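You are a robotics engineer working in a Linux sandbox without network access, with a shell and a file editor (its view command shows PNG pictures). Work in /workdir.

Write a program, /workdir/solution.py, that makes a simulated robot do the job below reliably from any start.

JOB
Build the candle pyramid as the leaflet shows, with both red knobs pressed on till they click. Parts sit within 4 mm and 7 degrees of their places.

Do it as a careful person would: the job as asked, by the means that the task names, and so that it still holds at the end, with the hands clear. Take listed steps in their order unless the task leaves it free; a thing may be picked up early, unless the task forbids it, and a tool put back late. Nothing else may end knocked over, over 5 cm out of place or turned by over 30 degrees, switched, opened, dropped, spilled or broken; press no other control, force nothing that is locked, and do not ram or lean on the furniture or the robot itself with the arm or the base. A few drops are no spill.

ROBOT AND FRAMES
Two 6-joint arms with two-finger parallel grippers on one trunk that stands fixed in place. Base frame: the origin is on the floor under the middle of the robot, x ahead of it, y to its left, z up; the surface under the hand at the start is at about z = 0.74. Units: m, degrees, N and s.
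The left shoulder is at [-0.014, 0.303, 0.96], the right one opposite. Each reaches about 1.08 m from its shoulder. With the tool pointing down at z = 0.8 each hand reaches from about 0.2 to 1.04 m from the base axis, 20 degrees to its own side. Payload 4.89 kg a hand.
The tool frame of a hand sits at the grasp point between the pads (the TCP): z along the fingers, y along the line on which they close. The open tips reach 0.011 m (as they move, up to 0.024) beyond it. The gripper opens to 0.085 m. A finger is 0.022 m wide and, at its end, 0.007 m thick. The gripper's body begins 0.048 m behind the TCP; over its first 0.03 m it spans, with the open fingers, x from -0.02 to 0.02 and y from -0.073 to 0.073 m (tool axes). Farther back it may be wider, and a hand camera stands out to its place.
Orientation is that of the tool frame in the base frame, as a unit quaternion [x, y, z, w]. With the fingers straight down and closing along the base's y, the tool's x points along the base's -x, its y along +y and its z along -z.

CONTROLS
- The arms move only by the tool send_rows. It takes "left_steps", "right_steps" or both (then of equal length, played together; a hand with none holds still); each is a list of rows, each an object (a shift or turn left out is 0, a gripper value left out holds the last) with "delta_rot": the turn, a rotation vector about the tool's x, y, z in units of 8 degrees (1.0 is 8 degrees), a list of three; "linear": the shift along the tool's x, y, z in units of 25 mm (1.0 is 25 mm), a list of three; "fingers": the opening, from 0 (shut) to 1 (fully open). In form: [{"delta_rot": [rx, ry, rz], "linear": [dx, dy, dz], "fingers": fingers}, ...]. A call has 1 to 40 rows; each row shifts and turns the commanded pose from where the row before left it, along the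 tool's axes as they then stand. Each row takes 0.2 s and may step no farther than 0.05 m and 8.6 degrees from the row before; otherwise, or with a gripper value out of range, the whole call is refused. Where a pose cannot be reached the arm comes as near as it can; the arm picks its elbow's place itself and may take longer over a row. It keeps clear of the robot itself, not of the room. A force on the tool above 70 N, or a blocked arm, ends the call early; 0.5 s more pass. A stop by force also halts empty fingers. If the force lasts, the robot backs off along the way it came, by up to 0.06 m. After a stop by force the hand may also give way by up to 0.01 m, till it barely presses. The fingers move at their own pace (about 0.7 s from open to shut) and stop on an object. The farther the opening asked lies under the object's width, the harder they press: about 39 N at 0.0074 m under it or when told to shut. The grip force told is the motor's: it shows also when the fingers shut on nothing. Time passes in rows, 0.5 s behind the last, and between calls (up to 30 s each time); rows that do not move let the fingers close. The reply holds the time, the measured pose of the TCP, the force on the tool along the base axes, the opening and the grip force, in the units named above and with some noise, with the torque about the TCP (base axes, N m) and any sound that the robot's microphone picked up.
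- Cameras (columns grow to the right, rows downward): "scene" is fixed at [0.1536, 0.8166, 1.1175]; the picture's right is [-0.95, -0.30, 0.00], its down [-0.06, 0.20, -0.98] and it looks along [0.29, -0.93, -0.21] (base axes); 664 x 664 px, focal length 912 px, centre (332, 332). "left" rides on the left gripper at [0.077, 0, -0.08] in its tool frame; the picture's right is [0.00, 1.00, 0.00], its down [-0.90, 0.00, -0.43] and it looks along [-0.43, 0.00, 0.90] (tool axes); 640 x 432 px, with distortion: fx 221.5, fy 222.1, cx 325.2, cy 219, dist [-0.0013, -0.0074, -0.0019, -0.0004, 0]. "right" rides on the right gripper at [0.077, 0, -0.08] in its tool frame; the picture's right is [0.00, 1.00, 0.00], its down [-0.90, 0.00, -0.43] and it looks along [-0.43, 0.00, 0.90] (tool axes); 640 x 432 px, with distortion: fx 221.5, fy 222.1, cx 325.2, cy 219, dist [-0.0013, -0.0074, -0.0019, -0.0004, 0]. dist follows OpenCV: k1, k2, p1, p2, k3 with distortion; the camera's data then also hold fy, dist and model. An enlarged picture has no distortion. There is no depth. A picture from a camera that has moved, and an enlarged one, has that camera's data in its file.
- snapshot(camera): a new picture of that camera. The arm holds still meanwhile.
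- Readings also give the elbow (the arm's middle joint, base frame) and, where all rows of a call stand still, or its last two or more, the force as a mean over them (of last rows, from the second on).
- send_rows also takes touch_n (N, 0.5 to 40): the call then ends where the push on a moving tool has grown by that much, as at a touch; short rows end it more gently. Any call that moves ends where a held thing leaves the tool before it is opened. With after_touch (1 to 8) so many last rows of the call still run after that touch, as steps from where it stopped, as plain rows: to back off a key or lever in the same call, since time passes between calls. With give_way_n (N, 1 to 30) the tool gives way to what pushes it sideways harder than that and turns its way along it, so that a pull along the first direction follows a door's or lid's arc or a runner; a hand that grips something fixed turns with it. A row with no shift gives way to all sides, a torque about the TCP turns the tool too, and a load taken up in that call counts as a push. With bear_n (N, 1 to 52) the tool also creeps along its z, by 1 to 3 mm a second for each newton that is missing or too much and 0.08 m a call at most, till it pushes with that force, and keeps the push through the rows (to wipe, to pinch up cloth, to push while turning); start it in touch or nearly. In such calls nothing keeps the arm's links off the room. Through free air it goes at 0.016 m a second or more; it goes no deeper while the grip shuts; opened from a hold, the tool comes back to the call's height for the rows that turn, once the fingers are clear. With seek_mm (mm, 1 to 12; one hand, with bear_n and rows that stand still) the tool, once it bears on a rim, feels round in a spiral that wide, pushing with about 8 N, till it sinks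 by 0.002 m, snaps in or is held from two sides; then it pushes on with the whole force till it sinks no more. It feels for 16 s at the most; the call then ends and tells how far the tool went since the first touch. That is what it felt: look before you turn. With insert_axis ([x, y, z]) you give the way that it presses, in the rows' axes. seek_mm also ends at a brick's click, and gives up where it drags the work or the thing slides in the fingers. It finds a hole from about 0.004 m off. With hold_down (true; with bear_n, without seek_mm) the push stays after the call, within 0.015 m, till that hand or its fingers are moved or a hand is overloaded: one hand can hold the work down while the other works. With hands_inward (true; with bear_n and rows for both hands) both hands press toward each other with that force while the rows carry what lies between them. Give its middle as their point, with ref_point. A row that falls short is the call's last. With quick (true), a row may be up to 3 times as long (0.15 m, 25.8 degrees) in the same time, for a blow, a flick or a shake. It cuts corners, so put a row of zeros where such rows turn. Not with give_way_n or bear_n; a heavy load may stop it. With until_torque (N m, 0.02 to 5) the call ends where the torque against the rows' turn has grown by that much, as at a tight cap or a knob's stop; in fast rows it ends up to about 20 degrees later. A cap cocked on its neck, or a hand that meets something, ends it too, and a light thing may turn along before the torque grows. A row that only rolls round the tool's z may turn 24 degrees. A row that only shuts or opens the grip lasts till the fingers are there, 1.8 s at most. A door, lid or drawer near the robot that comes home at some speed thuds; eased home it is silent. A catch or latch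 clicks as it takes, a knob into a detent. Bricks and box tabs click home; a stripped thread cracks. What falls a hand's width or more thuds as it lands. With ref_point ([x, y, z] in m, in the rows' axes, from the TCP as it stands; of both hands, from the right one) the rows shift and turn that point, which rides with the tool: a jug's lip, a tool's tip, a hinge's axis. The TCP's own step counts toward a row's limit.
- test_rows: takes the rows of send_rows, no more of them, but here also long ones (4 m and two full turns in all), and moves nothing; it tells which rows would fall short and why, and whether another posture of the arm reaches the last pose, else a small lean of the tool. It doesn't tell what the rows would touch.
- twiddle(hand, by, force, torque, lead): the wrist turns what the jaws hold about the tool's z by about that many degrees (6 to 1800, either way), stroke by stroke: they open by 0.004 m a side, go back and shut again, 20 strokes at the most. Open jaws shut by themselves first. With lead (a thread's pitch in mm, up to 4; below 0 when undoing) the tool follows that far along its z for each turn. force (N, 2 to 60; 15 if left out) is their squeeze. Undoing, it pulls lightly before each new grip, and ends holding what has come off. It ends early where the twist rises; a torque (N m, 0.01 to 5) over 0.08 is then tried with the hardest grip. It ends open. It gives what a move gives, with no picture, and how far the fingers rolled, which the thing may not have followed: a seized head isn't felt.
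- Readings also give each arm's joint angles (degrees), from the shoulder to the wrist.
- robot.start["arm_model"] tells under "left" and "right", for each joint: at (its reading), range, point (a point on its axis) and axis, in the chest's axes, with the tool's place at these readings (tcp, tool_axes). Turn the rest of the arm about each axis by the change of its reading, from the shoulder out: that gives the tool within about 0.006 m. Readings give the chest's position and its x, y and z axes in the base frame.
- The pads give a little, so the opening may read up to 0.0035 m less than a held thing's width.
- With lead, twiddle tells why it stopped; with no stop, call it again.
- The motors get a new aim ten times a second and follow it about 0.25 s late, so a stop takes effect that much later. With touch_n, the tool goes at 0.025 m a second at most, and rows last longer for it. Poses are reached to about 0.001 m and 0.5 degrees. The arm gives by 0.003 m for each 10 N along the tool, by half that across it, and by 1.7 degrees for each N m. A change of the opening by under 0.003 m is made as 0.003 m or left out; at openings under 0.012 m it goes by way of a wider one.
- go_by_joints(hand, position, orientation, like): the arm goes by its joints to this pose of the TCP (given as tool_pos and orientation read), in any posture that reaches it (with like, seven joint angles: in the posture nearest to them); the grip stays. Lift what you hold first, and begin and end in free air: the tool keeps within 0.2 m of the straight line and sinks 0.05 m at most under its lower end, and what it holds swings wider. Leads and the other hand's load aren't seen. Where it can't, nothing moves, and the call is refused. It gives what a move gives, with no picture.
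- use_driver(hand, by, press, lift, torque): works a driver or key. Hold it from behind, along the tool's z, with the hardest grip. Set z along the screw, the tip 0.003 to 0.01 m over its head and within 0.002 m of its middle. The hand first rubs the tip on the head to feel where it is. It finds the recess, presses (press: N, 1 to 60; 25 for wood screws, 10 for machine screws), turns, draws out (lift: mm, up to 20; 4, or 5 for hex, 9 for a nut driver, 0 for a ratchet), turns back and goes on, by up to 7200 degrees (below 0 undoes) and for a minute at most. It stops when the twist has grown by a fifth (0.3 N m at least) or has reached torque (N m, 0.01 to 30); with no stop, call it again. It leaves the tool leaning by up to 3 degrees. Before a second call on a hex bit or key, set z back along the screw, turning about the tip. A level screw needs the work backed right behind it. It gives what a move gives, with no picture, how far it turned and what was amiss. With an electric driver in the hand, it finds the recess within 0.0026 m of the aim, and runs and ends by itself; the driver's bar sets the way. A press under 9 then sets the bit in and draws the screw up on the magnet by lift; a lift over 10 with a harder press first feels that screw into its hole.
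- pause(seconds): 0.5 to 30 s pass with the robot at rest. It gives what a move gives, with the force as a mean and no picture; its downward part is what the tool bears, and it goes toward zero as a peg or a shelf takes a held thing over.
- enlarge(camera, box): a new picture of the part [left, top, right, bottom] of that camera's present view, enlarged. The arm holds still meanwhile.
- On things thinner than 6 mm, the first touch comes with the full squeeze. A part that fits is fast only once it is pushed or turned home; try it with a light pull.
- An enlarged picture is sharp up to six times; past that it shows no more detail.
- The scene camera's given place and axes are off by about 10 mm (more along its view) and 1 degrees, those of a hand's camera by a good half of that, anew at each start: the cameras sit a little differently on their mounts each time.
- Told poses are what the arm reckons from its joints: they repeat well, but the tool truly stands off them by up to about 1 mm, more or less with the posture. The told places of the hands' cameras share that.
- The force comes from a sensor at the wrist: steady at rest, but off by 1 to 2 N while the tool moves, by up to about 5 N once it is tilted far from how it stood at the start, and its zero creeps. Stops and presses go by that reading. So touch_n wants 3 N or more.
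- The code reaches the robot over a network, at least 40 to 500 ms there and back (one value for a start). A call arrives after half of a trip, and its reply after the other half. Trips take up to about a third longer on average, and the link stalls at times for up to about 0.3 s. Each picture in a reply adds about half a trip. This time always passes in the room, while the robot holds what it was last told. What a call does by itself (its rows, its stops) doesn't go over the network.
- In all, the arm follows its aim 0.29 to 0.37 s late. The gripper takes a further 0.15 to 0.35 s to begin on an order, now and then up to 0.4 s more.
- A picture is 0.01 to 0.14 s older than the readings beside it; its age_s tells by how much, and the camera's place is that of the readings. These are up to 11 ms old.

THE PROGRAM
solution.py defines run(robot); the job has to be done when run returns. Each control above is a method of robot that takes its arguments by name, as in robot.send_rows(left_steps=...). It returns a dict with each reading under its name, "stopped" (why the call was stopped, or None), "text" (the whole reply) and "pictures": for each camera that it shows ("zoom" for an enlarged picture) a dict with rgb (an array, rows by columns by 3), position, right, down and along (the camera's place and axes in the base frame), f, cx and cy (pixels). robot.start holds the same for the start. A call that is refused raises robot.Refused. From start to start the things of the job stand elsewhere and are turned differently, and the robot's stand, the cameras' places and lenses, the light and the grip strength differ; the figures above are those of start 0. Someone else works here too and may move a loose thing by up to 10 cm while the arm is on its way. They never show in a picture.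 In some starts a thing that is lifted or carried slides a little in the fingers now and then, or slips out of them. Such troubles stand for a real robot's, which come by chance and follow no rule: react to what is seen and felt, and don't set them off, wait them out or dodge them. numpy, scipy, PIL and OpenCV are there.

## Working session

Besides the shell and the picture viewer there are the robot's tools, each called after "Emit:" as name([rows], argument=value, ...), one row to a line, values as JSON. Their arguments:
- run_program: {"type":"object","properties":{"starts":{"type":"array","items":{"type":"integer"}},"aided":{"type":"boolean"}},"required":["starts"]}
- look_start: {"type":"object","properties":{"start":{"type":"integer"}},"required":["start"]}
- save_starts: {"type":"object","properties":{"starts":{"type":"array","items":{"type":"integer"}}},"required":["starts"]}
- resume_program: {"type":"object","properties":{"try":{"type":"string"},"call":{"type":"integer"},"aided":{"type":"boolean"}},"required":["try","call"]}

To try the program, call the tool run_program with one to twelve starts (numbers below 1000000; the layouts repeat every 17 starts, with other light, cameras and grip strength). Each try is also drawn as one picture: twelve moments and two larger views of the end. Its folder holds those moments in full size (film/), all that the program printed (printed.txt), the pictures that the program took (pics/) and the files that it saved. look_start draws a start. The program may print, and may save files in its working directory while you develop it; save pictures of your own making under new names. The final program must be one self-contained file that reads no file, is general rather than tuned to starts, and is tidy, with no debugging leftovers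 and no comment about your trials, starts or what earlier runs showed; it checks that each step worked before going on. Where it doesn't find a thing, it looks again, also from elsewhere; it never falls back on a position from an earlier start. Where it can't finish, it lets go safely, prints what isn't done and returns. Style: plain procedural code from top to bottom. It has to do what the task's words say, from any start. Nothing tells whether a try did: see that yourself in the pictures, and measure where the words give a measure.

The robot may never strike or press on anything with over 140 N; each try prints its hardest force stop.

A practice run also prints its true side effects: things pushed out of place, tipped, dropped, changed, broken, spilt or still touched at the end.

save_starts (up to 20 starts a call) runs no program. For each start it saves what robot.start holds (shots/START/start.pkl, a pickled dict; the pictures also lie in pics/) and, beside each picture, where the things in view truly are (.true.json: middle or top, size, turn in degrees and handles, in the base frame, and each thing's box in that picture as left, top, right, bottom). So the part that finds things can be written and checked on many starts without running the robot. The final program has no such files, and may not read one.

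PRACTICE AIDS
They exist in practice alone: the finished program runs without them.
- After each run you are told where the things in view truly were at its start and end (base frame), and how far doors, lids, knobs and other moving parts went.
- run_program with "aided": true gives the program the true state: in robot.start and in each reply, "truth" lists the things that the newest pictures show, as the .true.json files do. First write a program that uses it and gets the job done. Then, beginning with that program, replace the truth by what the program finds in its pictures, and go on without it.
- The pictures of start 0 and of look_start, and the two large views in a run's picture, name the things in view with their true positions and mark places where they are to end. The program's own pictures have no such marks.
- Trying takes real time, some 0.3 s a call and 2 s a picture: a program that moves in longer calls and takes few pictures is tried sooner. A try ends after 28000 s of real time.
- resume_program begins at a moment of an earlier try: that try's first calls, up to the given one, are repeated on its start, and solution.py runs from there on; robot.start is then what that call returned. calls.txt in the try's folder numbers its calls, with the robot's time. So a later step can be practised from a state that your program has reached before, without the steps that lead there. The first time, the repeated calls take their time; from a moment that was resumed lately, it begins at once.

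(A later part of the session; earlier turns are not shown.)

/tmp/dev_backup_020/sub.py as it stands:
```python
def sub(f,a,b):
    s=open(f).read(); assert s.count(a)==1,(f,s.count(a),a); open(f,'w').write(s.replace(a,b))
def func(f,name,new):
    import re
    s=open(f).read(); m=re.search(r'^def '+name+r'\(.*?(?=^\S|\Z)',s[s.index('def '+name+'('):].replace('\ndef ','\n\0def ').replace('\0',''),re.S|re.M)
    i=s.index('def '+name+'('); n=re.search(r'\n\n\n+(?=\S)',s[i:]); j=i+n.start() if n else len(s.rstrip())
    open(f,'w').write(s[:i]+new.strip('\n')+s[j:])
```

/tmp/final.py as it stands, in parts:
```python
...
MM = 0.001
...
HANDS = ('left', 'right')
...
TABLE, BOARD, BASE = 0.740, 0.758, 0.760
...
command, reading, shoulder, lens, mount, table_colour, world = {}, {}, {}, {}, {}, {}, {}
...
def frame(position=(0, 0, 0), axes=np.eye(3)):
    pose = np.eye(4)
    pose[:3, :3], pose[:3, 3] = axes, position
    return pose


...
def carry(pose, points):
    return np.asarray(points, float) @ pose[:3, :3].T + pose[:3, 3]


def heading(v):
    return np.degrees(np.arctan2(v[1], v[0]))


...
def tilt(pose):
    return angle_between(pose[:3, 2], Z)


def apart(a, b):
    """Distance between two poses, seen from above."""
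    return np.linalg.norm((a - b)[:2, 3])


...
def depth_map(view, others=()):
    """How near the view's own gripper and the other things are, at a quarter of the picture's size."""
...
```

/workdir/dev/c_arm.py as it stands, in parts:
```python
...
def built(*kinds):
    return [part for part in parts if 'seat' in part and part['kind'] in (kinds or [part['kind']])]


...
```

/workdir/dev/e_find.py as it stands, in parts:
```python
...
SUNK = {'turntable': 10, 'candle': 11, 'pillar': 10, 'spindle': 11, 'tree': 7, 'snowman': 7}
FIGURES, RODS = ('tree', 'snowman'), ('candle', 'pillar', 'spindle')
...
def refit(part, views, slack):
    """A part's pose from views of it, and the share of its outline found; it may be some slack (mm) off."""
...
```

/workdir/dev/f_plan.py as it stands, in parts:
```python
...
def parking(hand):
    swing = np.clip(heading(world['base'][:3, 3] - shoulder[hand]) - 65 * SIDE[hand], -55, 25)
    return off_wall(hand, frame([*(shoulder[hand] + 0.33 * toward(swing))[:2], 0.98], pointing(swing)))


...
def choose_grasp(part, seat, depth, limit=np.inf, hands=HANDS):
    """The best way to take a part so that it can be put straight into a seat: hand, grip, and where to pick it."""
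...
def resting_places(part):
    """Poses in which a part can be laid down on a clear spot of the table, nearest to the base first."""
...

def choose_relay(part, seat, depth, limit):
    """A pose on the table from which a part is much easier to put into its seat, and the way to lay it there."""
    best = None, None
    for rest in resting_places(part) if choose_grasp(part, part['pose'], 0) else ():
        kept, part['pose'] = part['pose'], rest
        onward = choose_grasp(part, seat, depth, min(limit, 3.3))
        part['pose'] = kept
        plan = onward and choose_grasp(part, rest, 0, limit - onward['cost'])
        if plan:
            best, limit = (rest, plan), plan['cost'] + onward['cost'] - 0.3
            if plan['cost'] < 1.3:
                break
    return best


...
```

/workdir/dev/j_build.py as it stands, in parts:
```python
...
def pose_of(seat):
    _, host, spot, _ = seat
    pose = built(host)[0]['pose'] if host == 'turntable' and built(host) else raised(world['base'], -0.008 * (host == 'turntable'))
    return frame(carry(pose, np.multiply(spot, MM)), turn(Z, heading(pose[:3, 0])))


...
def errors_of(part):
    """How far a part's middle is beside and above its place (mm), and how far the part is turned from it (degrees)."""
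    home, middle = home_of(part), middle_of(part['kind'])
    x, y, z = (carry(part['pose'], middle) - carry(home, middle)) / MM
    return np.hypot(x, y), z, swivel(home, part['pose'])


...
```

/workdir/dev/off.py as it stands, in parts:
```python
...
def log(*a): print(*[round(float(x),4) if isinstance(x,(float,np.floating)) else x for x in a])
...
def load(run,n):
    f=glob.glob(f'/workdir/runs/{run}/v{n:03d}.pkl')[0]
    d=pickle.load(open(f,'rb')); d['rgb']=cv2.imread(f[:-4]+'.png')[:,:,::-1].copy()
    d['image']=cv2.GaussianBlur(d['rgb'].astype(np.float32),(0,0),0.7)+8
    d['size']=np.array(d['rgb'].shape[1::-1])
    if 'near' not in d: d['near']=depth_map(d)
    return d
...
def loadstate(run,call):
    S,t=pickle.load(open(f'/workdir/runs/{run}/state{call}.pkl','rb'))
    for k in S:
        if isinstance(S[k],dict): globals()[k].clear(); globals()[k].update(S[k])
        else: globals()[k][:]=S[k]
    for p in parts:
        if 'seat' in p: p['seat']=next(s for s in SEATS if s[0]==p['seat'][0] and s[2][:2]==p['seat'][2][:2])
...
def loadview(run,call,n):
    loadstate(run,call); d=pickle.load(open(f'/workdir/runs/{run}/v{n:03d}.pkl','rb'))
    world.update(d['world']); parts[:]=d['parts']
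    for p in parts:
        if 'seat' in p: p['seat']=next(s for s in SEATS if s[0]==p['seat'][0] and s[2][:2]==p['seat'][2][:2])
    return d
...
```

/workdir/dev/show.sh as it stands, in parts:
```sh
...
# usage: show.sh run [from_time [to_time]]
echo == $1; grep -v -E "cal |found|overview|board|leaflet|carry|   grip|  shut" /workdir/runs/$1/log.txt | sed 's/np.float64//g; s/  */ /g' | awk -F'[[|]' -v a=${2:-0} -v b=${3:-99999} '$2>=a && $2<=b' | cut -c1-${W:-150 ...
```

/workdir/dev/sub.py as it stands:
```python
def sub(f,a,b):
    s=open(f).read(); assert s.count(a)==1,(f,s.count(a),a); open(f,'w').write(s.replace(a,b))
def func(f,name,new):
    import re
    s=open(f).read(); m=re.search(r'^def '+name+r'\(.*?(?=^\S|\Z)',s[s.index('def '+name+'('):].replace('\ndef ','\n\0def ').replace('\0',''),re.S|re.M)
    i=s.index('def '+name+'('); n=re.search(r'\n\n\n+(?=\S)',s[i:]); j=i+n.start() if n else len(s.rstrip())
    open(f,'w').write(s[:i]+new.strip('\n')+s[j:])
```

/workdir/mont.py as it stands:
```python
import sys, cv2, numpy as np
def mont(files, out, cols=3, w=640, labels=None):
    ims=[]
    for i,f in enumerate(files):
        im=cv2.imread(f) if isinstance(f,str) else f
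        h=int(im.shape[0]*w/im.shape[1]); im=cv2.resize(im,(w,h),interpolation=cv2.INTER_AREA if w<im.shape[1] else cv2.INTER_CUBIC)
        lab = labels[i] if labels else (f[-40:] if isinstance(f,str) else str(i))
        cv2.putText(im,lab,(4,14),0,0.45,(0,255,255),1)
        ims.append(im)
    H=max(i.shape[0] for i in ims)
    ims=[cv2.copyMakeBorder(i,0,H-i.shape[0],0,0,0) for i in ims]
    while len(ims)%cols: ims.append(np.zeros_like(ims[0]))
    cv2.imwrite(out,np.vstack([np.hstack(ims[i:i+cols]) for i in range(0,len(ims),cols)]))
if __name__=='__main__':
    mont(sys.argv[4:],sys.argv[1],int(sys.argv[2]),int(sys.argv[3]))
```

```bash
cd /workdir/dev; cat > t70.py <<'E'
from off import *
import re
import off
off.log=lambda *a:None
for r in sorted(glob.glob('/workdir/runs/06[1-6]_*')):
    run=r.split('/')[-1]
    try: L=open(r+'/log.txt').read().split('\n')
    except: continue
    calls=sorted(int(f.split('state')[-1][:-4]) for f in glob.glob(r+'/state*.pkl'))
    for i,l in enumerate(L):
        m=re.search(r'\|(\d+)\] review \[(.*?)\]',l)
        if not m or not calls: continue
        ns=[int(x) for x in m.group(2).split(',')]
        c=max([c for c in calls if c<int(m.group(1))] or calls[:1])
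        d=loadview(run,c,ns[0]); table_colour.update(d['table'])
        if built('spindle'): continue
        V=[load(run,n) for n in ns]
        for f in built(*FIGURES):
            others=[t for t in parts if t is not f]
            W=[dict(v,near=depth_map(v,others)) for v in V]
            s=[refit(f,[w],2) for w in W]+[refit(f,W,2)]
            print(run,ns[0],f['kind'],[round(x[1],2) for x in s],[round(errors_of(dict(f,pose=x[0]))[0],1) for x in s],flush=True)
E
timeout 550 python3 t70.py 2>&1 | sed 's/np.float64//g' | awk '{print}' | cut -c1-130
```

```text
061_start313 83 tree [(0.82), (0.9), (0.66), (0.73)] [(1.6), (0.8), (0.8), (0.9)]
061_start313 83 snowman [(0.78), (0.96), (0.88), (0.88)] [(1.1), (2.0), (2.7), (1.3)]
061_start313 123 tree [(0.81), (0.9), (0.79), (0.82)] [(1.4), (0.5), (0.1), (0.6)]
061_start313 123 snowman [(0.83), (0.96), (0.92), (0.82)] [(0.5), (2.3), (1.6), (1.0)]
061_start313 157 tree [(0.78), (0.92), (0.73), (0.83)] [(1.6), (1.0), (0.4), (1.1)]
061_start313 157 snowman [(0.82), (0.95), (0.9), (0.83)] [(0.8), (1.2), (1.2), (0.7)]
061_start313 181 tree [(0.49), (0.36), (0.39), (0.27)] [(4.1), (0.6), (3.3), (4.6)]
061_start313 181 snowman [(0.11), (0.22), (0.11), (0.11)] [(0.6), (2.8), (2.1), (1.4)]
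061_start313 229 tree [(0.83), (0.67), (0.72), (0.82)] [(0.8), (1.4), (1.1), (0.3)]
061_start313 229 snowman [(0.87), (0.84), (0.86), (0.85)] [(0.3), (0.8), (0.6), (0.3)]
061_start313 244 tree [(0.82), (0.85), (0.76), (0.81)] [(0.4), (0.6), (0.4), (0.5)]
061_start313 244 snowman [(0.83), (0.9), (0.84), (0.84)] [(1.3), (0.9), (0.4), (0.9)]
061_start313 258 tree [(0.8), (0.82), (0.79), (0.83)] [(0.4), (0.8), (0.7), (0.4)]
061_start313 258 snowman [(0.82), (0.85), (0.84), (0.82)] [(1.2), (1.2), (0.7), (1.1)]
061_start313 272 tree [(0.83), (0.86), (0.76), (0.84)] [(0.2), (0.3), (0.4), (0.3)]
061_start313 272 snowman [(0.82), (0.89), (0.85), (0.83)] [(1.1), (0.7), (0.7), (0.8)]
061_start313 286 tree [(0.81), (0.84), (0.76), (0.81)] [(0.1), (0.5), (0.7), (0.4)]
061_start313 286 snowman [(0.82), (0.87), (0.84), (0.84)] [(1.0), (0.9), (0.6), (0.8)]
061_start315 50 snowman [(0.7), (0.81), (0.77), (0.72)] [(0.4), (0.5), (0.3), (0.3)]
061_start315 94 snowman [(0.74), (0.89), (0.78), (0.78)] [(0.8), (1.1), (1.0), (1.0)]
061_start315 94 tree [(0.65), (0.74), (0.69), (0.69)] [(0.5), (0.4), (0.3), (0.7)]
061_start315 120 snowman [(0.82), (0.85), (0.67), (0.81)] [(0.7), (0.7), (1.1), (0.8)]
061_start315 120 tree [(0.24), (0.06), (0.11), (0.13)] [(0.7), (1.3), (1.2), (3.1)]
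061_start315 140 snowman [(0.75), (0.9), (0.77), (0.81)] [(0.5), (0.9), (1.4), (0.8)]
061_start315 166 snowman [(0.75), (0.84), (0.68), (0.77)] [(1.4), (0.9), (1.4), (1.3)]
061_start315 166 tree [(0.63), (0.69), (0.66), (0.62)] [(0.6), (0.8), (0.9), (1.1)]
061_start315 180 snowman [(0.8), (0.82), (0.74), (0.78)] [(1.2), (1.5), (1.3), (1.3)]
061_start315 180 tree [(0.63), (0.71), (0.64), (0.65)] [(0.9), (0.7), (0.8), (0.9)]
061_start315 195 snowman [(0.77), (0.85), (0.74), (0.74)] [(1.3), (1.5), (1.3), (1.4)]
061_start315 195 tree [(0.64), (0.67), (0.67), (0.62)] [(0.5), (0.5), (0.7), (0.8)]
061_start315 215 snowman [(0.12), (0.15), (0.03), (0.11)] [(3.4), (0.5), (1.6), (1.6)]
061_start315 215 tree [(0.04), (0.08), (0.07), (0.06)] [(0.5), (0.8), (0.8), (1.4)]
062_start317 94 tree [(0.86), (0.9), (0.8), (0.84)] [(2.6), (2.3), (2.3), (2.5)]
062_start317 94 snowman [(0.86), (0.95), (0.86), (0.89)] [(2.8), (2.8), (2.5), (2.8)]
062_start317 104 tree [(0.79), (0.92), (0.81), (0.83)] [(1.2), (1.4), (1.1), (1.4)]
062_start317 104 snowman [(0.81), (0.98), (0.85), (0.84)] [(1.6), (2.2), (1.6), (1.8)]
062_start317 116 tree [(0.82), (0.92), (0.82), (0.84)] [(1.3), (1.1), (0.9), (1.2)]
062_start317 116 snowman [(0.81), (0.97), (0.85), (0.85)] [(1.7), (1.8), (1.3), (1.7)]
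062_start317 119 tree [(0.83), (0.92), (0.79), (0.8)] [(1.1), (1.2), (1.0), (1.1)]
062_start317 119 snowman [(0.85), (0.97), (0.83), (0.85)] [(1.3), (1.8), (1.5), (1.7)]
062_start319 88 tree [(0.81), (0.94), (0.77), (0.83)] [(0.5), (0.4), (0.6), (0.6)]
062_start319 88 snowman [(0.87), (0.94), (0.83), (0.87)] [(0.3), (0.3), (0.4), (0.3)]
062_start321 97 tree [(0.62), (0.8), (0.63), (0.67)] [(2.0), (0.8), (1.6), (1.7)]
062_start321 97 snowman [(0.75), (0.9), (0.68), (0.72)] [(2.9), (3.0), (2.6), (3.0)]
062_start322 93 tree [(0.79), (0.78), (0.82), (0.73)] [(1.7), (2.2), (1.5), (1.7)]
062_start322 93 snowman [(0.77), (0.78), (0.79), (0.7)] [(1.8), (0.5), (1.0), (1.3)]
062_start324 90 tree [(0.8), (0.94), (0.82), (0.84)] [(0.7), (0.5), (0.7), (0.7)]
062_start324 90 snowman [(0.86), (0.9), (0.89), (0.88)] [(0.5), (0.4), (0.6), (0.5)]
062_start325 101 tree [(0.6), (0.67), (0.72), (0.7)] [(0.8), (0.7), (1.6), (1.0)]
062_start325 101 snowman [(0.75), (0.63), (0.73), (0.76)] [(2.0), (1.7), (2.1), (2.0)]
063_start334 94 tree [(0.84), (0.89), (0.84), (0.86)] [(1.5), (1.7), (1.3), (1.5)]
063_start334 94 snowman [(0.86), (0.97), (0.89), (0.9)] [(0.7), (1.3), (1.5), (1.0)]
063_start334 106 tree [(0.84), (0.91), (0.87), (0.87)] [(1.1), (1.7), (1.0), (1.2)]
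063_start334 106 snowman [(0.87), (0.97), (0.86), (0.89)] [(0.8), (1.8), (2.0), (1.4)]
063_start334 109 tree [(0.86), (0.91), (0.79), (0.81)] [(1.4), (1.3), (0.8), (1.1)]
063_start334 109 snowman [(0.87), (0.99), (0.86), (0.89)] [(0.3), (1.3), (1.8), (1.0)]
063_start334 123 tree [(0.85), (0.91), (0.83), (0.8)] [(1.3), (1.5), (0.8), (1.0)]
063_start334 123 snowman [(0.88), (0.96), (0.87), (0.87)] [(0.4), (1.6), (1.7), (1.2)]
063_start334 126 tree [(0.86), (0.91), (0.82), (0.85)] [(1.1), (1.4), (0.8), (1.1)]
063_start334 126 snowman [(0.86), (0.95), (0.88), (0.9)] [(0.8), (1.4), (1.7), (1.2)]
063_start334 140 tree [(1.0), (0.88), (0.83), (0.85)] [(1.4), (1.7), (0.8), (1.1)]
063_start334 140 snowman [(0.87), (0.96), (0.87), (0.88)] [(0.6), (1.5), (1.8), (1.1)]
063_start334 143 tree [(0.85), (0.9), (0.84), (0.82)] [(1.4), (1.2), (0.6), (0.9)]
063_start334 143 snowman [(0.86), (0.96), (0.85), (0.85)] [(0.4), (1.5), (1.8), (1.4)]
063_start334 158 tree [(0.85), (0.89), (0.82), (0.84)] [(1.3), (2.0), (1.0), (1.3)]
063_start334 158 snowman [(0.87), (0.99), (0.89), (0.91)] [(0.6), (1.8), (2.0), (1.1)]
063_start334 161 tree [(0.85), (0.91), (0.82), (0.85)] [(1.1), (1.3), (0.4), (0.7)]
063_start334 161 snowman [(0.87), (0.97), (0.87), (0.89)] [(0.6), (1.3), (1.8), (1.2)]
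063_start334 175 tree [(0.82), (0.92), (0.82), (0.83)] [(1.5), (1.6), (0.8), (1.1)]
063_start334 175 snowman [(0.84), (0.98), (0.87), (0.89)] [(0.3), (1.5), (1.7), (1.1)]
063_start334 178 tree [(0.86), (0.93), (0.81), (0.83)] [(1.3), (1.8), (0.9), (1.1)]
063_start334 178 snowman [(0.86), (0.97), (0.87), (0.9)] [(0.4), (1.7), (1.8), (1.2)]
063_start336 93 tree [(0.63), (0.62), (0.57), (0.58)] [(0.3), (1.2), (0.1), (0.4)]
063_start336 93 snowman [(0.63), (0.8), (0.56), (0.59)] [(0.5), (1.1), (0.3), (0.1)]
063_start338 88 tree [(0.57), (0.78), (0.7), (0.67)] [(0.8), (1.1), (2.0), (1.3)]
063_start338 88 snowman [(0.68), (0.94), (0.75), (0.76)] [(2.2), (1.4), (2.0), (2.0)]
063_start338 103 tree [(0.31), (0.39), (0.37), (0.31)] [(1.5), (2.0), (3.0), (3.0)]
063_start338 103 snowman [(0.64), (0.92), (0.73), (0.79)] [(2.4), (1.5), (3.0), (2.6)]
063_start338 128 snowman [(0.21), (0.09), (0.21), (0.14)] [(0.9), (0.5), (2.3), (2.3)]
063_start339 78 tree [(0.28), (0.33), (0.55), (0.46)] [(3.4), (4.1), (4.7), (5.3)]
063_start339 78 snowman [(0.84), (0.89), (0.82), (0.87)] [(0.8), (0.2), (0.9), (0.8)]
063_start339 100 tree [(0.03), (0.08), (0.04), (0.07)] [(0.8), (0.3), (1.6), (3.0)]
063_start339 100 snowman [(0.83), (0.93), (0.83), (0.86)] [(4.7), (3.9), (4.6), (4.7)]
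063_start341 53 snowman [(0.07), (0.09), (0.05), (0.06)] [(0.8), (1.1), (1.6), (0.6)]
063_start341 122 tree [(0.59), (0.72), (0.79), (0.73)] [(1.9), (2.0), (2.0), (2.0)]
063_start341 122 snowman [(0.78), (0.83), (0.8), (0.78)] [(1.5), (1.5), (1.0), (1.4)]
063_start341 137 tree [(0.67), (0.71), (0.69), (0.7)] [(2.1), (2.3), (1.5), (2.0)]
063_start341 137 snowman [(0.84), (0.83), (0.79), (0.78)] [(1.2), (0.9), (0.5), (0.9)]
063_start341 161 tree [(0.67), (0.83), (0.77), (0.69)] [(2.3), (1.9), (2.5), (2.0)]
063_start341 161 snowman [(0.8), (0.82), (0.79), (0.77)] [(0.8), (0.8), (0.3), (0.6)]
063_start341 174 tree [(0.62), (0.86), (0.77), (0.69)] [(1.7), (1.8), (2.3), (2.1)]
063_start341 174 snowman [(0.76), (0.84), (0.76), (0.73)] [(1.2), (1.3), (0.4), (1.1)]
063_start341 177 tree [(0.71), (0.85), (0.66), (0.75)] [(1.8), (2.0), (1.8), (1.9)]
063_start341 177 snowman [(0.79), (0.8), (0.79), (0.73)] [(1.1), (1.3), (0.5), (1.0)]
063_start341 196 tree [(0.71), (0.84), (0.76), (0.73)] [(0.9), (0.7), (0.1), (0.4)]
063_start341 196 snowman [(0.79), (0.86), (0.81), (0.76)] [(0.1), (0.7), (0.5), (0.2)]
063_start341 199 tree [(0.71), (0.86), (0.77), (0.75)] [(0.6), (0.5), (0.5), (0.5)]
063_start341 199 snowman [(0.79), (0.83), (0.78), (0.74)] [(0.5), (0.8), (1.0), (0.0)]
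063_start342 108 tree [(0.67), (0.77), (0.7), (0.68)] [(1.2), (0.1), (1.2), (1.0)]
063_start342 108 snowman [(0.76), (0.84), (0.71), (0.79)] [(2.3), (3.1), (2.5), (2.5)]
063_start342 118 tree [(0.66), (0.8), (0.73), (0.7)] [(1.1), (0.4), (0.8), (0.8)]
063_start342 118 snowman [(0.75), (0.75), (0.79), (0.76)] [(2.5), (3.0), (2.9), (2.7)]
064_start336 95 tree [(0.57), (0.68), (0.61), (0.58)] [(0.5), (1.1), (0.6), (1.0)]
064_start336 95 snowman [(0.54), (0.76), (0.53), (0.61)] [(1.3), (1.2), (1.0), (1.1)]
064_start336 108 tree [(0.57), (0.6), (0.63), (0.55)] [(0.3), (0.9), (0.2), (0.8)]
064_start336 108 snowman [(0.62), (0.8), (0.55), (0.67)] [(0.2), (0.5), (0.1), (0.4)]
064_start339 76 tree [(0.79), (0.93), (0.85), (0.85)] [(0.2), (0.3), (0.3), (0.1)]
064_start339 76 snowman [(0.85), (0.9), (0.89), (0.88)] [(0.4), (1.4), (0.8), (0.6)]
064_start339 106 tree [(0.83), (0.87), (0.83), (0.82)] [(0.6), (0.5), (0.5), (0.4)]
064_start339 106 snowman [(0.82), 0.0, (0.86), (0.84)] [(0.6), (0.9), (0.8), (0.7)]
064_start341 90 tree [(0.75), (0.84), (0.72), (0.72)] [(0.5), (1.2), (0.5), (0.7)]
064_start341 90 snowman [(0.79), (0.86), (0.85), (0.76)] [(0.5), (1.6), (0.8), (0.4)]
065_start408 62 snowman [(0.78), (0.9), (0.77), (0.81)] [(0.5), (1.0), (1.1), (0.9)]
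065_start408 121 snowman [(0.82), (0.91), (0.72), (0.78)] [(1.1), (0.7), (1.4), (1.1)]
065_start408 121 tree [(0.78), (0.96), (0.74), (0.77)] [(0.6), (0.5), (0.2), (0.1)]
065_start411 94 tree [(0.54), (0.67), (0.61), (0.53)] [(1.7), (1.9), (2.3), (1.9)]
065_start411 94 snowman [(0.69), 0.0, (0.64), (0.7)] [(1.4), (1.1), (1.2), (1.2)]
065_start412 93 tree [(0.6), (0.8), (0.6), (0.53)] [(0.7), (1.6), (0.1), (0.9)]
065_start412 93 snowman [(0.7), (0.86), (0.56), (0.64)] [(0.6), (1.4), (2.0), (1.0)]
065_start412 222 snowman [(0.15), (0.14), (0.05), (0.08)] [(0.8), (0.6), (1.4), (3.6)]
065_start413 58 snowman [(0.13), (0.12), (0.09), (0.08)] [(1.1), (0.6), (0.8), (4.3)]
065_start413 130 tree [(0.73), (0.87), (0.74), (0.72)] [(0.5), (0.6), (1.2), (0.6)]
065_start413 130 snowman [(0.78), (0.92), (0.83), (0.8)] [(1.2), (1.3), (2.1), (1.3)]
065_start414 108 tree [(0.75), (0.9), (0.77), (0.64)] [(4.0), (0.2), (3.8), (3.5)]
065_start414 108 snowman [(0.76), (0.94), (0.78), (0.8)] [(4.6), (2.1), (3.0), (3.9)]
065_start415 60 tree [(0.85), (0.92), (0.83), (0.85)] [(0.9), (1.0), (0.9), (0.8)]
065_start415 87 snowman [(0.85), (0.95), (0.91), (0.9)] [(0.5), (0.1), (0.5), (0.4)]
065_start415 101 snowman [(0.84), (0.96), (0.89), (0.9)] [(0.4), (0.6), (0.3), (0.3)]
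065_start415 116 snowman [(0.87), (0.95), (0.9), (0.91)] [(0.3), (0.4), (0.2), (0.3)]
065_start415 130 snowman [(0.84), (0.97), (0.9), (0.9)] [(0.5), (0.5), (0.5), (0.5)]
065_start416 53 snowman [(0.78), (0.82), (0.81), (0.79)] [(1.0), (0.7), (0.9), (1.0)]
065_start416 109 snowman [(0.81), (0.89), (0.82), (0.79)] [(1.4), (2.2), (0.9), (1.1)]
065_start416 109 tree [(0.81), (0.93), (0.69), (0.72)] [(0.6), (0.9), (0.7), (0.6)]
065_start417 62 snowman [(0.06), (0.18), (0.08), (0.14)] [(2.1), (1.6), (0.7), (4.8)]
065_start417 133 tree [(0.7), (0.84), (0.72), (0.67)] [(0.8), (1.3), (0.5), (1.2)]
065_start417 133 snowman [(0.78), 0.0, (0.8), (0.77)] [(2.3), (2.7), (2.7), (2.4)]
065_start418 94 tree [(0.71), (0.94), (0.81), (0.79)] [(0.7), (0.4), (0.3), (0.5)]
065_start418 94 snowman [(0.81), (0.8), (0.77), (0.79)] [(1.2), (1.4), (1.4), (1.2)]
065_start420 93 tree [(0.63), (0.82), (0.82), (0.79)] [(0.9), (0.6), (1.2), (0.8)]
065_start420 93 snowman [(0.85), (0.9), (0.82), (0.84)] [(1.9), (2.1), (1.6), (1.8)]
065_start422 91 tree [(0.84), (0.9), (0.79), (0.83)] [(0.8), (0.9), (0.9), (0.9)]
065_start422 91 snowman [(0.83), (0.94), (0.84), (0.86)] [(0.1), (0.4), (0.5), (0.2)]
065_start423 93 tree [(0.76), (0.79), (0.76), (0.73)] [(0.6), (1.0), (1.1), (0.8)]
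065_start423 93 snowman [(0.74), (0.97), (0.76), (0.82)] [(1.7), (1.5), (1.1), (1.5)]
066_start511 94 tree [(0.65), (0.83), (0.74), (0.78)] [(0.5), (0.6), (0.6), (0.4)]
066_start511 94 snowman [(0.83), (0.89), (0.85), (0.85)] [(0.5), (0.5), (0.7), (0.6)]
066_start512 92 tree [(0.58), (0.65), (0.62), (0.6)] [(0.5), (1.1), (1.6), (0.6)]
066_start512 92 snowman [(0.77), (0.76), (0.82), (0.79)] [(0.5), (0.3), (0.5), (0.5)]
066_start514 95 tree [(0.62), (0.75), (0.55), (0.58)] [(0.6), (0.4), (0.1), (0.5)]
066_start514 95 snowman [(0.68), (0.77), (0.61), (0.68)] [(0.4), (0.4), (0.3), (0.5)]
066_start517 97 tree [(0.77), (0.86), (0.76), (0.74)] [(2.3), (1.8), (1.4), (1.8)]
066_start517 97 snowman [(0.74), (0.95), (0.84), (0.76)] [(1.5), (1.0), (0.9), (1.5)]
066_start521 92 tree [(0.77), (0.79), (0.76), (0.74)] [(0.9), (2.1), (1.4), (1.5)]
066_start521 92 snowman [(0.76), (0.95), (0.77), (0.81)] [(1.2), (2.2), (1.9), (1.6)]
066_start523 89 tree [(0.8), (0.92), (0.72), (0.78)] [(0.9), (0.8), (0.5), (0.6)]
066_start523 89 snowman [(0.83), (0.9), (0.82), (0.84)] [(0.5), (0.7), (0.7), (0.7)]
066_start525 113 tree [(0.75), (0.84), (0.68), (0.65)] [(0.8), (1.1), (0.5), (0.6)]
066_start525 113 snowman [(0.73), (0.98), (0.74), (0.81)] [(1.4), (1.4), (1.1), (1.2)]
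066_start526 93 tree [(0.79), (0.91), (0.85), (0.84)] [(0.5), (0.1), (0.5), (0.5)]
066_start526 93 snowman [(0.78), (0.82), (0.87), (0.82)] [(1.6), (1.7), (1.5), (1.6)]
```

```bash
cd /workdir/dev; cat > t71.py <<'E'
from off import *
import off
off.log=lambda *a:None
seen=set()
for r in sorted(glob.glob('/workdir/runs/06[56]_*'),reverse=True):
    run=r.split('/')[-1]; lay=int(run.split('start')[1])%17
    if lay in seen: continue
    for c in sorted(int(f.split('state')[-1][:-4]) for f in glob.glob(r+'/state*.pkl')):
        loadstate(run,c)
        if len(built())==9: break
    else: continue
    seen.add(lay)
    print(run,lay,c,world['base'][:2,3].round(2),round(heading(world['base'][:3,0])),[(p['kind'][:4],round(tilt(p['came_from']))) if 'came_from' in p else None for p in built()])
E
python3 t71.py
```

```text
066_start526 16 559 [0.65 0.02] -45 [('turn', 0), ('cand', 0), ('cand', 0), ('cand', 0), ('cand', 0), ('pill', 0), ('pill', 0), ('tree', 99), ('snow', 98)]
066_start525 15 696 [0.63 0.05] -127 [('turn', 0), ('cand', 0), ('cand', 0), ('cand', 0), ('cand', 0), ('pill', 0), ('pill', 0), ('tree', 100), ('snow', 99)]
066_start523 13 527 [ 0.48 -0.32] -134 [('turn', 0), ('cand', 0), ('cand', 0), ('cand', 0), ('cand', 0), ('pill', 0), ('pill', 0), ('tree', 0), ('snow', 0)]
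066_start521 11 546 [0.74 0.06] -125 [('turn', 0), ('cand', 0), ('cand', 0), ('cand', 0), ('cand', 0), ('pill', 0), ('pill', 0), ('tree', 99), ('snow', 99)]
066_start517 7 581 [0.72 0.11] -123 [('turn', 0), ('cand', 0), ('cand', 0), ('cand', 0), ('cand', 0), ('pill', 0), ('pill', 0), ('tree', 99), ('snow', 97)]
066_start514 4 566 [ 0.51 -0.36] -72 [('turn', 0), ('cand', 0), ('cand', 0), ('cand', 0), ('cand', 0), ('pill', 0), ('pill', 0), ('tree', 99), ('snow', 99)]
066_start512 2 558 [0.73 0.02] -49 [('turn', 0), ('cand', 0), ('cand', 0), ('cand', 0), ('cand', 0), ('pill', 0), ('pill', 0), ('tree', 99), ('snow', 57)]
066_start511 1 554 [0.64 0.07] -53 [('turn', 0), ('cand', 0), ('cand', 0), ('cand', 0), ('cand', 0), ('pill', 0), ('pill', 0), ('tree', 0), ('snow', 0)]
065_start422 14 525 [0.67 0.15] -114 [('turn', 0), ('cand', 0), ('cand', 0), ('cand', 0), ('cand', 0), ('pill', 0), ('pill', 0), ('tree', 0), ('snow', 99)]
065_start420 12 546 [0.63 0.05] -29 [('turn', 0), ('cand', 0), ('cand', 0), ('cand', 0), ('cand', 0), ('pill', 0), ('pill', 0), ('tree', 100), ('snow', 99)]
065_start418 10 546 [0.64 0.06] -33 [('turn', 0), ('cand', 0), ('cand', 0), ('cand', 0), ('cand', 0), ('pill', 0), ('pill', 0), ('tree', 99), ('snow', 98)]
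065_start417 9 769 [0.68 0.02] -39 [('turn', 1), ('cand', 0), ('cand', 0), ('cand', 0), ('cand', 0), ('pill', 0), ('pill', 0), ('tree', 99), ('snow', 98)]
065_start416 8 614 [0.65 0.06] -158 [('turn', 0), ('snow', 100), ('cand', 0), ('cand', 0), ('cand', 0), ('cand', 0), ('pill', 0), ('pill', 0), ('tree', 33)]
065_start414 6 615 [0.68 0.07] -118 [('turn', 0), ('cand', 0), ('cand', 0), ('cand', 0), ('cand', 0), ('pill', 0), ('pill', 0), ('tree', 100), ('snow', 98)]
065_start413 5 751 [0.63 0.21] -50 [('turn', 0), ('cand', 0), ('cand', 0), ('cand', 0), ('cand', 0), ('pill', 0), ('pill', 0), ('tree', 99), ('snow', 99)]
065_start411 3 540 [0.75 0.04] -41 [('turn', 0), ('cand', 0), ('cand', 0), ('cand', 0), ('cand', 0), ('pill', 0), ('pill', 0), ('tree', 99), ('snow', 0)]
065_start408 0 700 [ 0.52 -0.31] -139 [('turn', 0), ('snow', 98), ('cand', 0), ('cand', 0), ('cand', 0), ('cand', 0), ('pill', 0), ('pill', 0), ('tree', 99)]
```

```bash
cd /workdir/dev; python3 - <<'E'
from sub import *
sub('f_plan.py','''def choose_relay(part, seat, depth, limit):
    """A pose on the table from which a part is much easier to put into its seat, and the way to lay it there."""
    best = None, None
    for rest in resting_places(part) if choose_grasp(part, part['pose'], 0) else ():
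''','''def standing_places(part):
    """Poses in which a lying figure can be stood up in a hole that a candle or a pillar has left in the board."""
    holes = [carry(rod['came_from'], SUNK[rod['kind']] * MM * Z) for rod in built('candle', 'pillar')
             if part['kind'] in FIGURES and not part['floor'] and 'came_from' in rod and tilt(rod['came_from']) < 8]
    places = [frame([*hole[:2], BOARD - SUNK[part['kind']] * MM]) for hole in holes]
    return [place for place in places
            if apart(place, world['base']) > 0.1 and all(apart(place, thing['pose']) > 0.03 for thing in parts)]


def choose_relay(part, seat, depth, limit):
    """A pose outside the pyramid from which a part is much easier to put into its seat, and the way to bring it there."""
    best = None, None
    for rest in resting_places(part) + standing_places(part) if choose_grasp(part, part['pose'], 0) else ():
''')
E
cat > t72.py <<'E'
from off import *
import off
off.log=lambda *a:None
R=dict(zip('066_start526 066_start525 066_start523 066_start521 066_start517 066_start514 066_start512 066_start511 065_start422 065_start420 065_start418 065_start417 065_start416 065_start414 065_start413 065_start411 065_start408'.split(),(559,696,527,546,581,566,558,554,525,546,546,769,614,615,751,540,700)))
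rng=np.random.default_rng(0)
c=lambda p:round(float(p['cost']),1) if p else None
for run,call in list(R.items())[int(sys.argv[1])::2]:
  for k in (0,1):
    loadstate(run,call)
    for h in HANDS: command[h]=parking(h)
    f=built(*FIGURES)[k]; seat=f.pop('seat'); f['floor']=0
    rests=resting_places(f); f['pose']=rests[rng.integers(len(rests))]
    t=time.time(); S=standing_places(f); target,depth=pose_of(seat),seat[3]*MM
    direct=choose_grasp(f,target,depth)
    up=[c(choose_grasp(f,s,0)) for s in S]
    kept=f['pose']; on=[]
    for s in S: f['pose']=s; on.append(c(choose_grasp(f,target,depth)))
    ly=[]
    for s in rests[:24:2]: f['pose']=s; ly.append(c(choose_grasp(f,target,depth)) or 99)
    f['pose']=kept
    print(run,f['kind'][:4],seat[2][1],'direct',c(direct),'best lying',min(ly),'up',up,'on',on,round(time.time()-t),flush=True)
E
(timeout 560 python3 t72.py 0 > /tmp/o0 2>&1 &  timeout 560 python3 t72.py 1 > /tmp/o1 2>&1; wait); cat /tmp/o0 /tmp/o1
```

```text
066_start526 tree -33 direct 3.0 best lying 3.0 up [2.9, 2.9, 2.9, 2.9, 3.0, 2.9] on [0.9, 0.9, 0.9, 1.0, 1.0, 1.0] 37
066_start526 snow 33 direct None best lying 6.2 up [2.9, 2.9, 2.9, 2.9, 3.0, 2.9] on [0.8, 0.8, 0.8, 0.8, 0.8, 0.8] 32
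066_start523 tree -33 direct None best lying 3.1 up [5.8, 5.8, None, 5.8, 5.8, None] on [0.9, 0.9, 0.9, 0.9, 0.9, 0.9] 18
066_start523 snow 33 direct 2.9 best lying 2.9 up [2.8, 2.8, 2.8, 2.8, 2.8, 2.8] on [0.8, 0.8, 0.8, 0.7, 0.8, 0.8] 20
066_start517 tree -33 direct 3.3 best lying 3.1 up [3.0, 3.0, 3.0, 3.0, 3.1, 3.0] on [0.9, 0.9, 0.9, 0.9, 0.9, 1.0] 32
066_start517 snow 33 direct None best lying 99 up [5.4, 5.5, 5.4, 5.4, None, 5.7] on [0.7, 0.8, 0.7, 0.7, 0.8, 0.9] 26
066_start512 tree -33 direct 3.0 best lying 2.9 up [3.0, 2.9, 2.9, 2.9, 2.9, 3.0] on [0.9, 0.9, 0.8, 0.8, 0.9, 0.9] 26
066_start512 snow 33 direct None best lying 5.2 up [2.8, 2.8, 2.8, 2.8, 2.8, 4.1] on [0.8, 0.8, 0.8, 0.8, 0.8, 0.8] 27
065_start422 tree -33 direct 3.2 best lying 3.0 up [3.2, 3.2, 3.2, 3.2, 3.2, 3.4] on [0.9, 0.9, 0.9, 0.9, 0.9, 0.9] 24
065_start422 snow 33 direct None best lying 99 up [None, None, None, None, None, None] on [0.8, 0.8, 0.8, 0.8, 0.8, 0.8] 25
065_start418 tree -33 direct 6.5 best lying 2.9 up [None, None, None, None, None, None] on [0.9, 0.9, 0.9, 0.9, 1.0, 1.0] 30
065_start418 snow 33 direct 4.3 best lying 3.8 up [2.8, 2.8, 2.8, 2.8, 2.9, 2.8] on [0.7, 0.7, 0.7, 0.8, 1.0, 0.8] 34
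065_start416 snow 33 direct None best lying 2.8 up [None, None, None, None, None, None] on [0.7, 0.7, 0.7, 0.8, 0.8, 0.8] 19
065_start416 tree -33 direct None best lying 3.1 up [None, None, None, None, None, None] on [0.9, 0.9, 0.9, 0.9, 0.9, 0.9] 24
065_start413 tree -33 direct 6.6 best lying 6.6 up [3.0, 3.0, 3.0, 3.0, 3.0, 3.0] on [1.0, 1.0, 1.0, 1.0, 1.0, 1.0] 25
065_start413 snow 33 direct 5.7 best lying 5.0 up [2.8, 2.7, 2.7, 2.9, 2.9, 2.9] on [0.8, 0.8, 0.8, 0.9, 0.9, 0.8] 20
065_start408 snow 33 direct None best lying 3.0 up [3.1, 3.1, 3.1, 3.6, 3.6, 4.3] on [0.8, 0.8, 0.7, 0.8, 0.8, 0.8] 21
065_start408 tree -33 direct None best lying 3.1 up [None, None, None, None, None, None] on [0.9, 0.9, 0.9, 0.9, 0.9, 0.9] 20
066_start525 tree -33 direct 3.4 best lying 3.1 up [3.0, 3.0, 3.0, 3.1, 3.2, 3.1] on [0.9, 0.9, 0.9, 0.9, 0.9, 0.9] 24
066_start525 snow 33 direct 6.0 best lying 2.8 up [5.3, 5.3, 5.3, 5.3, 5.6, 5.9] on [0.7, 0.7, 0.7, 0.8, 0.8, 0.8] 24
066_start521 tree -33 direct 6.3 best lying 3.1 up [2.9, 2.9, 2.9, 2.9, 6.3, 3.0] on [1.0, 1.0, 1.0, 0.9, 0.9, 1.0] 26
066_start521 snow 33 direct None best lying 99 up [None, None, None, None, None, None] on [0.8, 0.7, 0.7, 0.7, 0.7, 0.8] 23
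066_start514 tree -33 direct None best lying 99 up [None, None, None, None, None, None] on [0.9, 0.9, 0.9, 0.9, 0.9, 0.9] 22
066_start514 snow 33 direct 5.1 best lying 3.2 up [2.8, 2.8, 2.9, 2.8, 3.0, 2.9] on [0.7, 0.8, 0.8, 0.8, 0.8, 0.7] 21
066_start511 tree -33 direct 3.0 best lying 3.0 up [2.9, 2.9, 2.9, 3.1, 3.1, 3.0] on [0.9, 0.9, 0.9, 0.9, 1.0, 0.9] 29
066_start511 snow 33 direct None best lying 3.2 up [6.4, 6.5, 6.4, 6.6, 6.9, None] on [0.7, 0.7, 0.7, 0.8, 0.9, 0.8] 15
065_start420 tree -33 direct 3.1 best lying 2.9 up [3.1, 3.0, 3.1, 3.1, 3.3, 3.0] on [0.9, 0.9, 0.9, 0.9, 0.9, 0.9] 26
065_start420 snow 33 direct 5.6 best lying 2.8 up [5.5, 5.5, 5.5, 5.5, 5.6, 5.8] on [0.7, 0.7, 0.7, 0.8, 0.8, 0.8] 19
065_start417 tree -33 direct None best lying 3.0 up [None, None, None, None, None, None] on [0.9, 0.9, 0.9, 0.9, 1.0, 1.0] 26
065_start417 snow 33 direct 4.4 best lying 4.3 up [2.8, 2.8, 2.8, 2.8, 2.8, 2.8] on [0.7, 0.7, 0.7, 0.7, 0.8, 0.8] 26
065_start414 tree -33 direct 6.3 best lying 3.4 up [2.9, 2.9, 2.9, 2.9, 3.0, 2.9] on [0.9, 0.9, 0.9, 0.9, 1.0, 1.0] 26
065_start414 snow 33 direct 5.8 best lying 4.1 up [4.8, 4.8, 4.8, 4.8, 4.8, 4.8] on [0.7, 0.7, 0.7, 0.8, 0.7, 0.8] 21
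065_start411 tree -33 direct 3.0 best lying 2.9 up [3.1, 3.1, 3.1, 3.1, 3.1, 3.2] on [0.9, 0.9, 0.9, 0.9, 1.0, 0.9] 24
065_start411 snow 33 direct 3.0 best lying 3.3 up [2.7, 2.7, 2.7, 2.7, 2.7, 2.9] on [0.7, 0.8, 0.7, 0.7, 0.9, 0.8] 25
```

```bash
cd /workdir/dev; python3 - <<'E'
from sub import *
sub('f_plan.py','resting_places(part) + standing_places(part) if','standing_places(part) + resting_places(part) if')
E
sed -n '/^def choose_way/,/^def size_up/p' j_build.py; cat ex4.py ex5.py drop.py | cut -c1-220; ls; sed -n '/^def fit(/,/^def /p' d_see.py e_find.py
```

```text
def choose_way(part, seat):
    """The plan for a part, and the resting place that it leads to if the part has to be gripped anew."""
    target, depth = pose_of(seat), seat[3] * MM
    plan = choose_grasp(part, target, depth) if seat == open_seats()[0] else None
    cost = plan['cost'] + 4 * (part['kind'] == 'knob' and tilt(part['pose']) > 20) if plan else np.inf
    rest, relay = choose_relay(part, target, depth, cost + 0.5) if cost > 3.4 + 0.8 * part.get('relaid', 0) else (None, None)
    return (rest, relay) if relay else (None, plan)


def size_up(robot, part, seat):
def run(robot):
    wake(robot)
    views = [look(robot, hand) for hand in HANDS]
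    for view in views:
        learn_table_colour(view)
    found = [find_base([view]) for view in views]
    log(table_colour, [None if f is None else f[:3, 3] for f in found])
    world['base'] = [f for f in found if f is not None][0]
    fly(robot, 'left', parking('left'))
    for hand in ('right', 'left'):
        calibrate(robot, hand)
        log('overview', hand, [v['n'] for v in overview(robot, hand)])
        fly(robot, hand, parking(hand))
    pickle.dump(dict(mount=mount, base=world['base'], table=table_colour, shoulder=shoulder), open('state.pkl', 'wb'))

def rows_of(start, poses):
    rows, last = [], start
    for pose in poses:
        step = inv(last) @ pose
        rows.append({'linear': (step[:3, 3] / 0.025).tolist(), 'delta_rot': (Rotation.from_matrix(step[:3, :3]).as_rotvec(degrees=True) / 8).tolist()})
        last = pose
    return rows

def run(robot):
    wake(robot); world['base'] = frame([0.6, 0, BASE])
    rng = np.random.default_rng(int(robot.start['left_tool_pos'][0] * 1e4))
    out = []
    for hand in HANDS:
        make_room(robot, hand)
        sw = -25 if hand == 'left' else 25
        home = frame([*(shoulder[hand] + 0.5 * toward(sw))[:2], 1.06], pointing(sw))
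        go(robot, hand, home)
        n = 0; t0 = time.time()
        while n < 450:
            s = sw + rng.uniform(-55, 55); r = rng.uniform(0.15, 0.55) if rng.random() < 0.8 else rng.uniform(0.5, 1.0)
            lean = rng.choice([0, rng.uniform(0, 30), rng.uniform(30, 68)], p=[.15, .3, .55])
            pose = frame([*(shoulder[hand] + r * toward(s))[:2], rng.choice([0.765, rng.uniform(0.76, 1.08)])], pointing(s + rng.uniform(-180, 180) * rng.choice([0.4, 1]), lean, rng.choice([0, 180, rng.uniform(-180, 180)
            (swing, pitch, bend, roll), stretch, _ = posture(hand, pose)
            if not (0.12 < stretch < 0.81 and abs(swing) < 85 and abs(pitch) < 85 and 20 < bend < 160 and abs(roll) < 173): continue
            poses = route(hand, home, pose, 0.04)
            if len(poses) > 39: continue
            r = robot.test_rows(**{hand + '_steps': rows_of(home, poses)})
            out.append((hand, poses, r['text'])); n += 1
            if n < 12: log(hand, pose[:3, 3], len(poses), r['text'], list(r))
        log(time.time() - t0)
    pickle.dump(out, open('probe.pkl', 'wb'))

_look2, LOOKS, PLAN = look, {}, []
def look(robot, hand, points=None, thing=None, margin=0.012):
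    part = held(hand)
    if not LOOKS and part:
        LOOKS[0] = 1; PLAN[:] = DROPS[min(DROPS, key=lambda k: np.linalg.norm(world['base'][:2, 3] - k))]
        log('PLAN', PLAN)
    if part and apart(part['pose'], world['base']) < 0.2:
        key = (part['kind'], len(built(part['kind'])))
        LOOKS[key] = LOOKS.get(key, 0) + 1
        if (*key, LOOKS[key]) in PLAN:
            log('DROP', key, (inv(world['base']) @ part['pose'])[:3, 3] / MM)
            set_fingers(robot, hand, reading[hand]['width'] + 0.012)
            set_fingers(robot, hand, 0)
    return _look2(robot, hand, points, thing, margin)
a_head.py
b_shapes.py
build.sh
c_arm.py
d_see.py
dev.py
drop.py
e_find.py
ex4.py
ex5.py
f_plan.py
final.py
g_start.py
h_work.py
i_hands.py
j_build.py
lint.py
o1.txt
o2.txt
off.py
old
ov.py
peek.py
resume.sh
show.sh
st1.py
st2.py
sub.py
t10.py
t11.py
t12.py
t13.py
t14.py
t15.py
t16.py
t17.py
t18.py
t19.py
t20.py
t21.py
t22.py
t23.py
t24.py
t25.py
t26.py
t27.py
t28.py
t29.py
t30.py
t31.py
t32.py
t33.py
t40.py
t41.py
t42.py
t43.py
t44.py
t45.py
t46.py
t5.py
t50.py
t51.py
t52.py
t53.py
t54.py
t55.py
t56.py
t57.py
t58.py
t59.py
t6.py
t60.py
t61.py
t7.py
t70.py
t71.py
t72.py
t8.py
t9.py
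def fit(thing, views, slack, anchor=None):
    """Moves a thing's pose onto the edges in the views; returns it and the share of its outline that was found.

    slack is how far off the pose may be, in mm along and degrees about the axes of the anchor.
    """
    anchor = thing['pose'] if anchor is None else anchor
    sigma, local = np.r_[np.multiply(slack[:3], MM), np.radians(slack[3:])] + 1e-7, inv(anchor) @ thing['pose']

    def contours(step):
        moved = nudged(anchor, step)
        found = [(view, *contour(thing, moved @ local, view, moved)) for view in views]
        return [c for c in found if len(c[1]) >= 8]

    def refine(step, reaches):
        share = 0.0
        for reach in reaches:
            found = contours(step)
            if not found:
                return 0.0, step
            peaks = [edge_peaks(*edge_profiles(view, pixels, normals, reach), reach) for view, pixels, normals, _ in found]
            (miss, strength), slopes = np.hstack(peaks), np.vstack([c[3] for c in found])
            trust, change = np.clip((strength - 0.012) / 0.03, 0, 1), np.zeros(6)
            for _ in range(4):
                weight = trust / (1 + ((miss - slopes @ change) / (0.3 * reach)) ** 2) ** 2 / 4
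                normal = slopes.T @ (weight[:, None] * slopes) + np.diag(sigma ** -2)
                change = np.linalg.solve(normal, slopes.T @ (weight * miss) - step / sigma ** 2)
            step, share = step + change, np.mean(trust * (abs(miss - slopes @ change) < 1.0))
        return share, step

    # Many random poses are rated on the edge profiles, and the best few are refined.
    trials, rating = np.random.default_rng(0).normal(size=(3000, 6)) * sigma, np.zeros(3000)
    trials[0], blur = 0, 1.5
    for view, pixels, normals, slopes in contours(np.zeros(6)):
        shifts = trials @ slopes.T
        reach = min(60, np.percentile(abs(shifts), 99) + 2)
        steps, strength = edge_profiles(view, pixels, normals, reach)
        blur = max(blur, reach / 10)
        strength = ndimage.maximum_filter1d(np.minimum(strength, 0.08), int(reach / 5) + 1, axis=1)
        cells = np.clip(np.round((shifts - steps[0]) * 2), 0, len(steps) - 1).astype(int)
        rating += ndimage.gaussian_filter1d(strength, reach / 10 + 1, axis=1)[np.arange(len(pixels)), cells].sum(1)
    starts = [trials[0], *trials[np.argsort(-rating)[:4]]]
    step = max((refine(start, (2 * blur, 1.4 * blur, blur, 2)) for start in starts), key=lambda result: result[0])[1]
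    share, step = refine(step, (2, 1.5, 1.5))
    return rigid(nudged(anchor, step) @ local), share


# ---------------------------------------------------------------- finding things by their colours

CELL = 0.0025


def tints(image):
```

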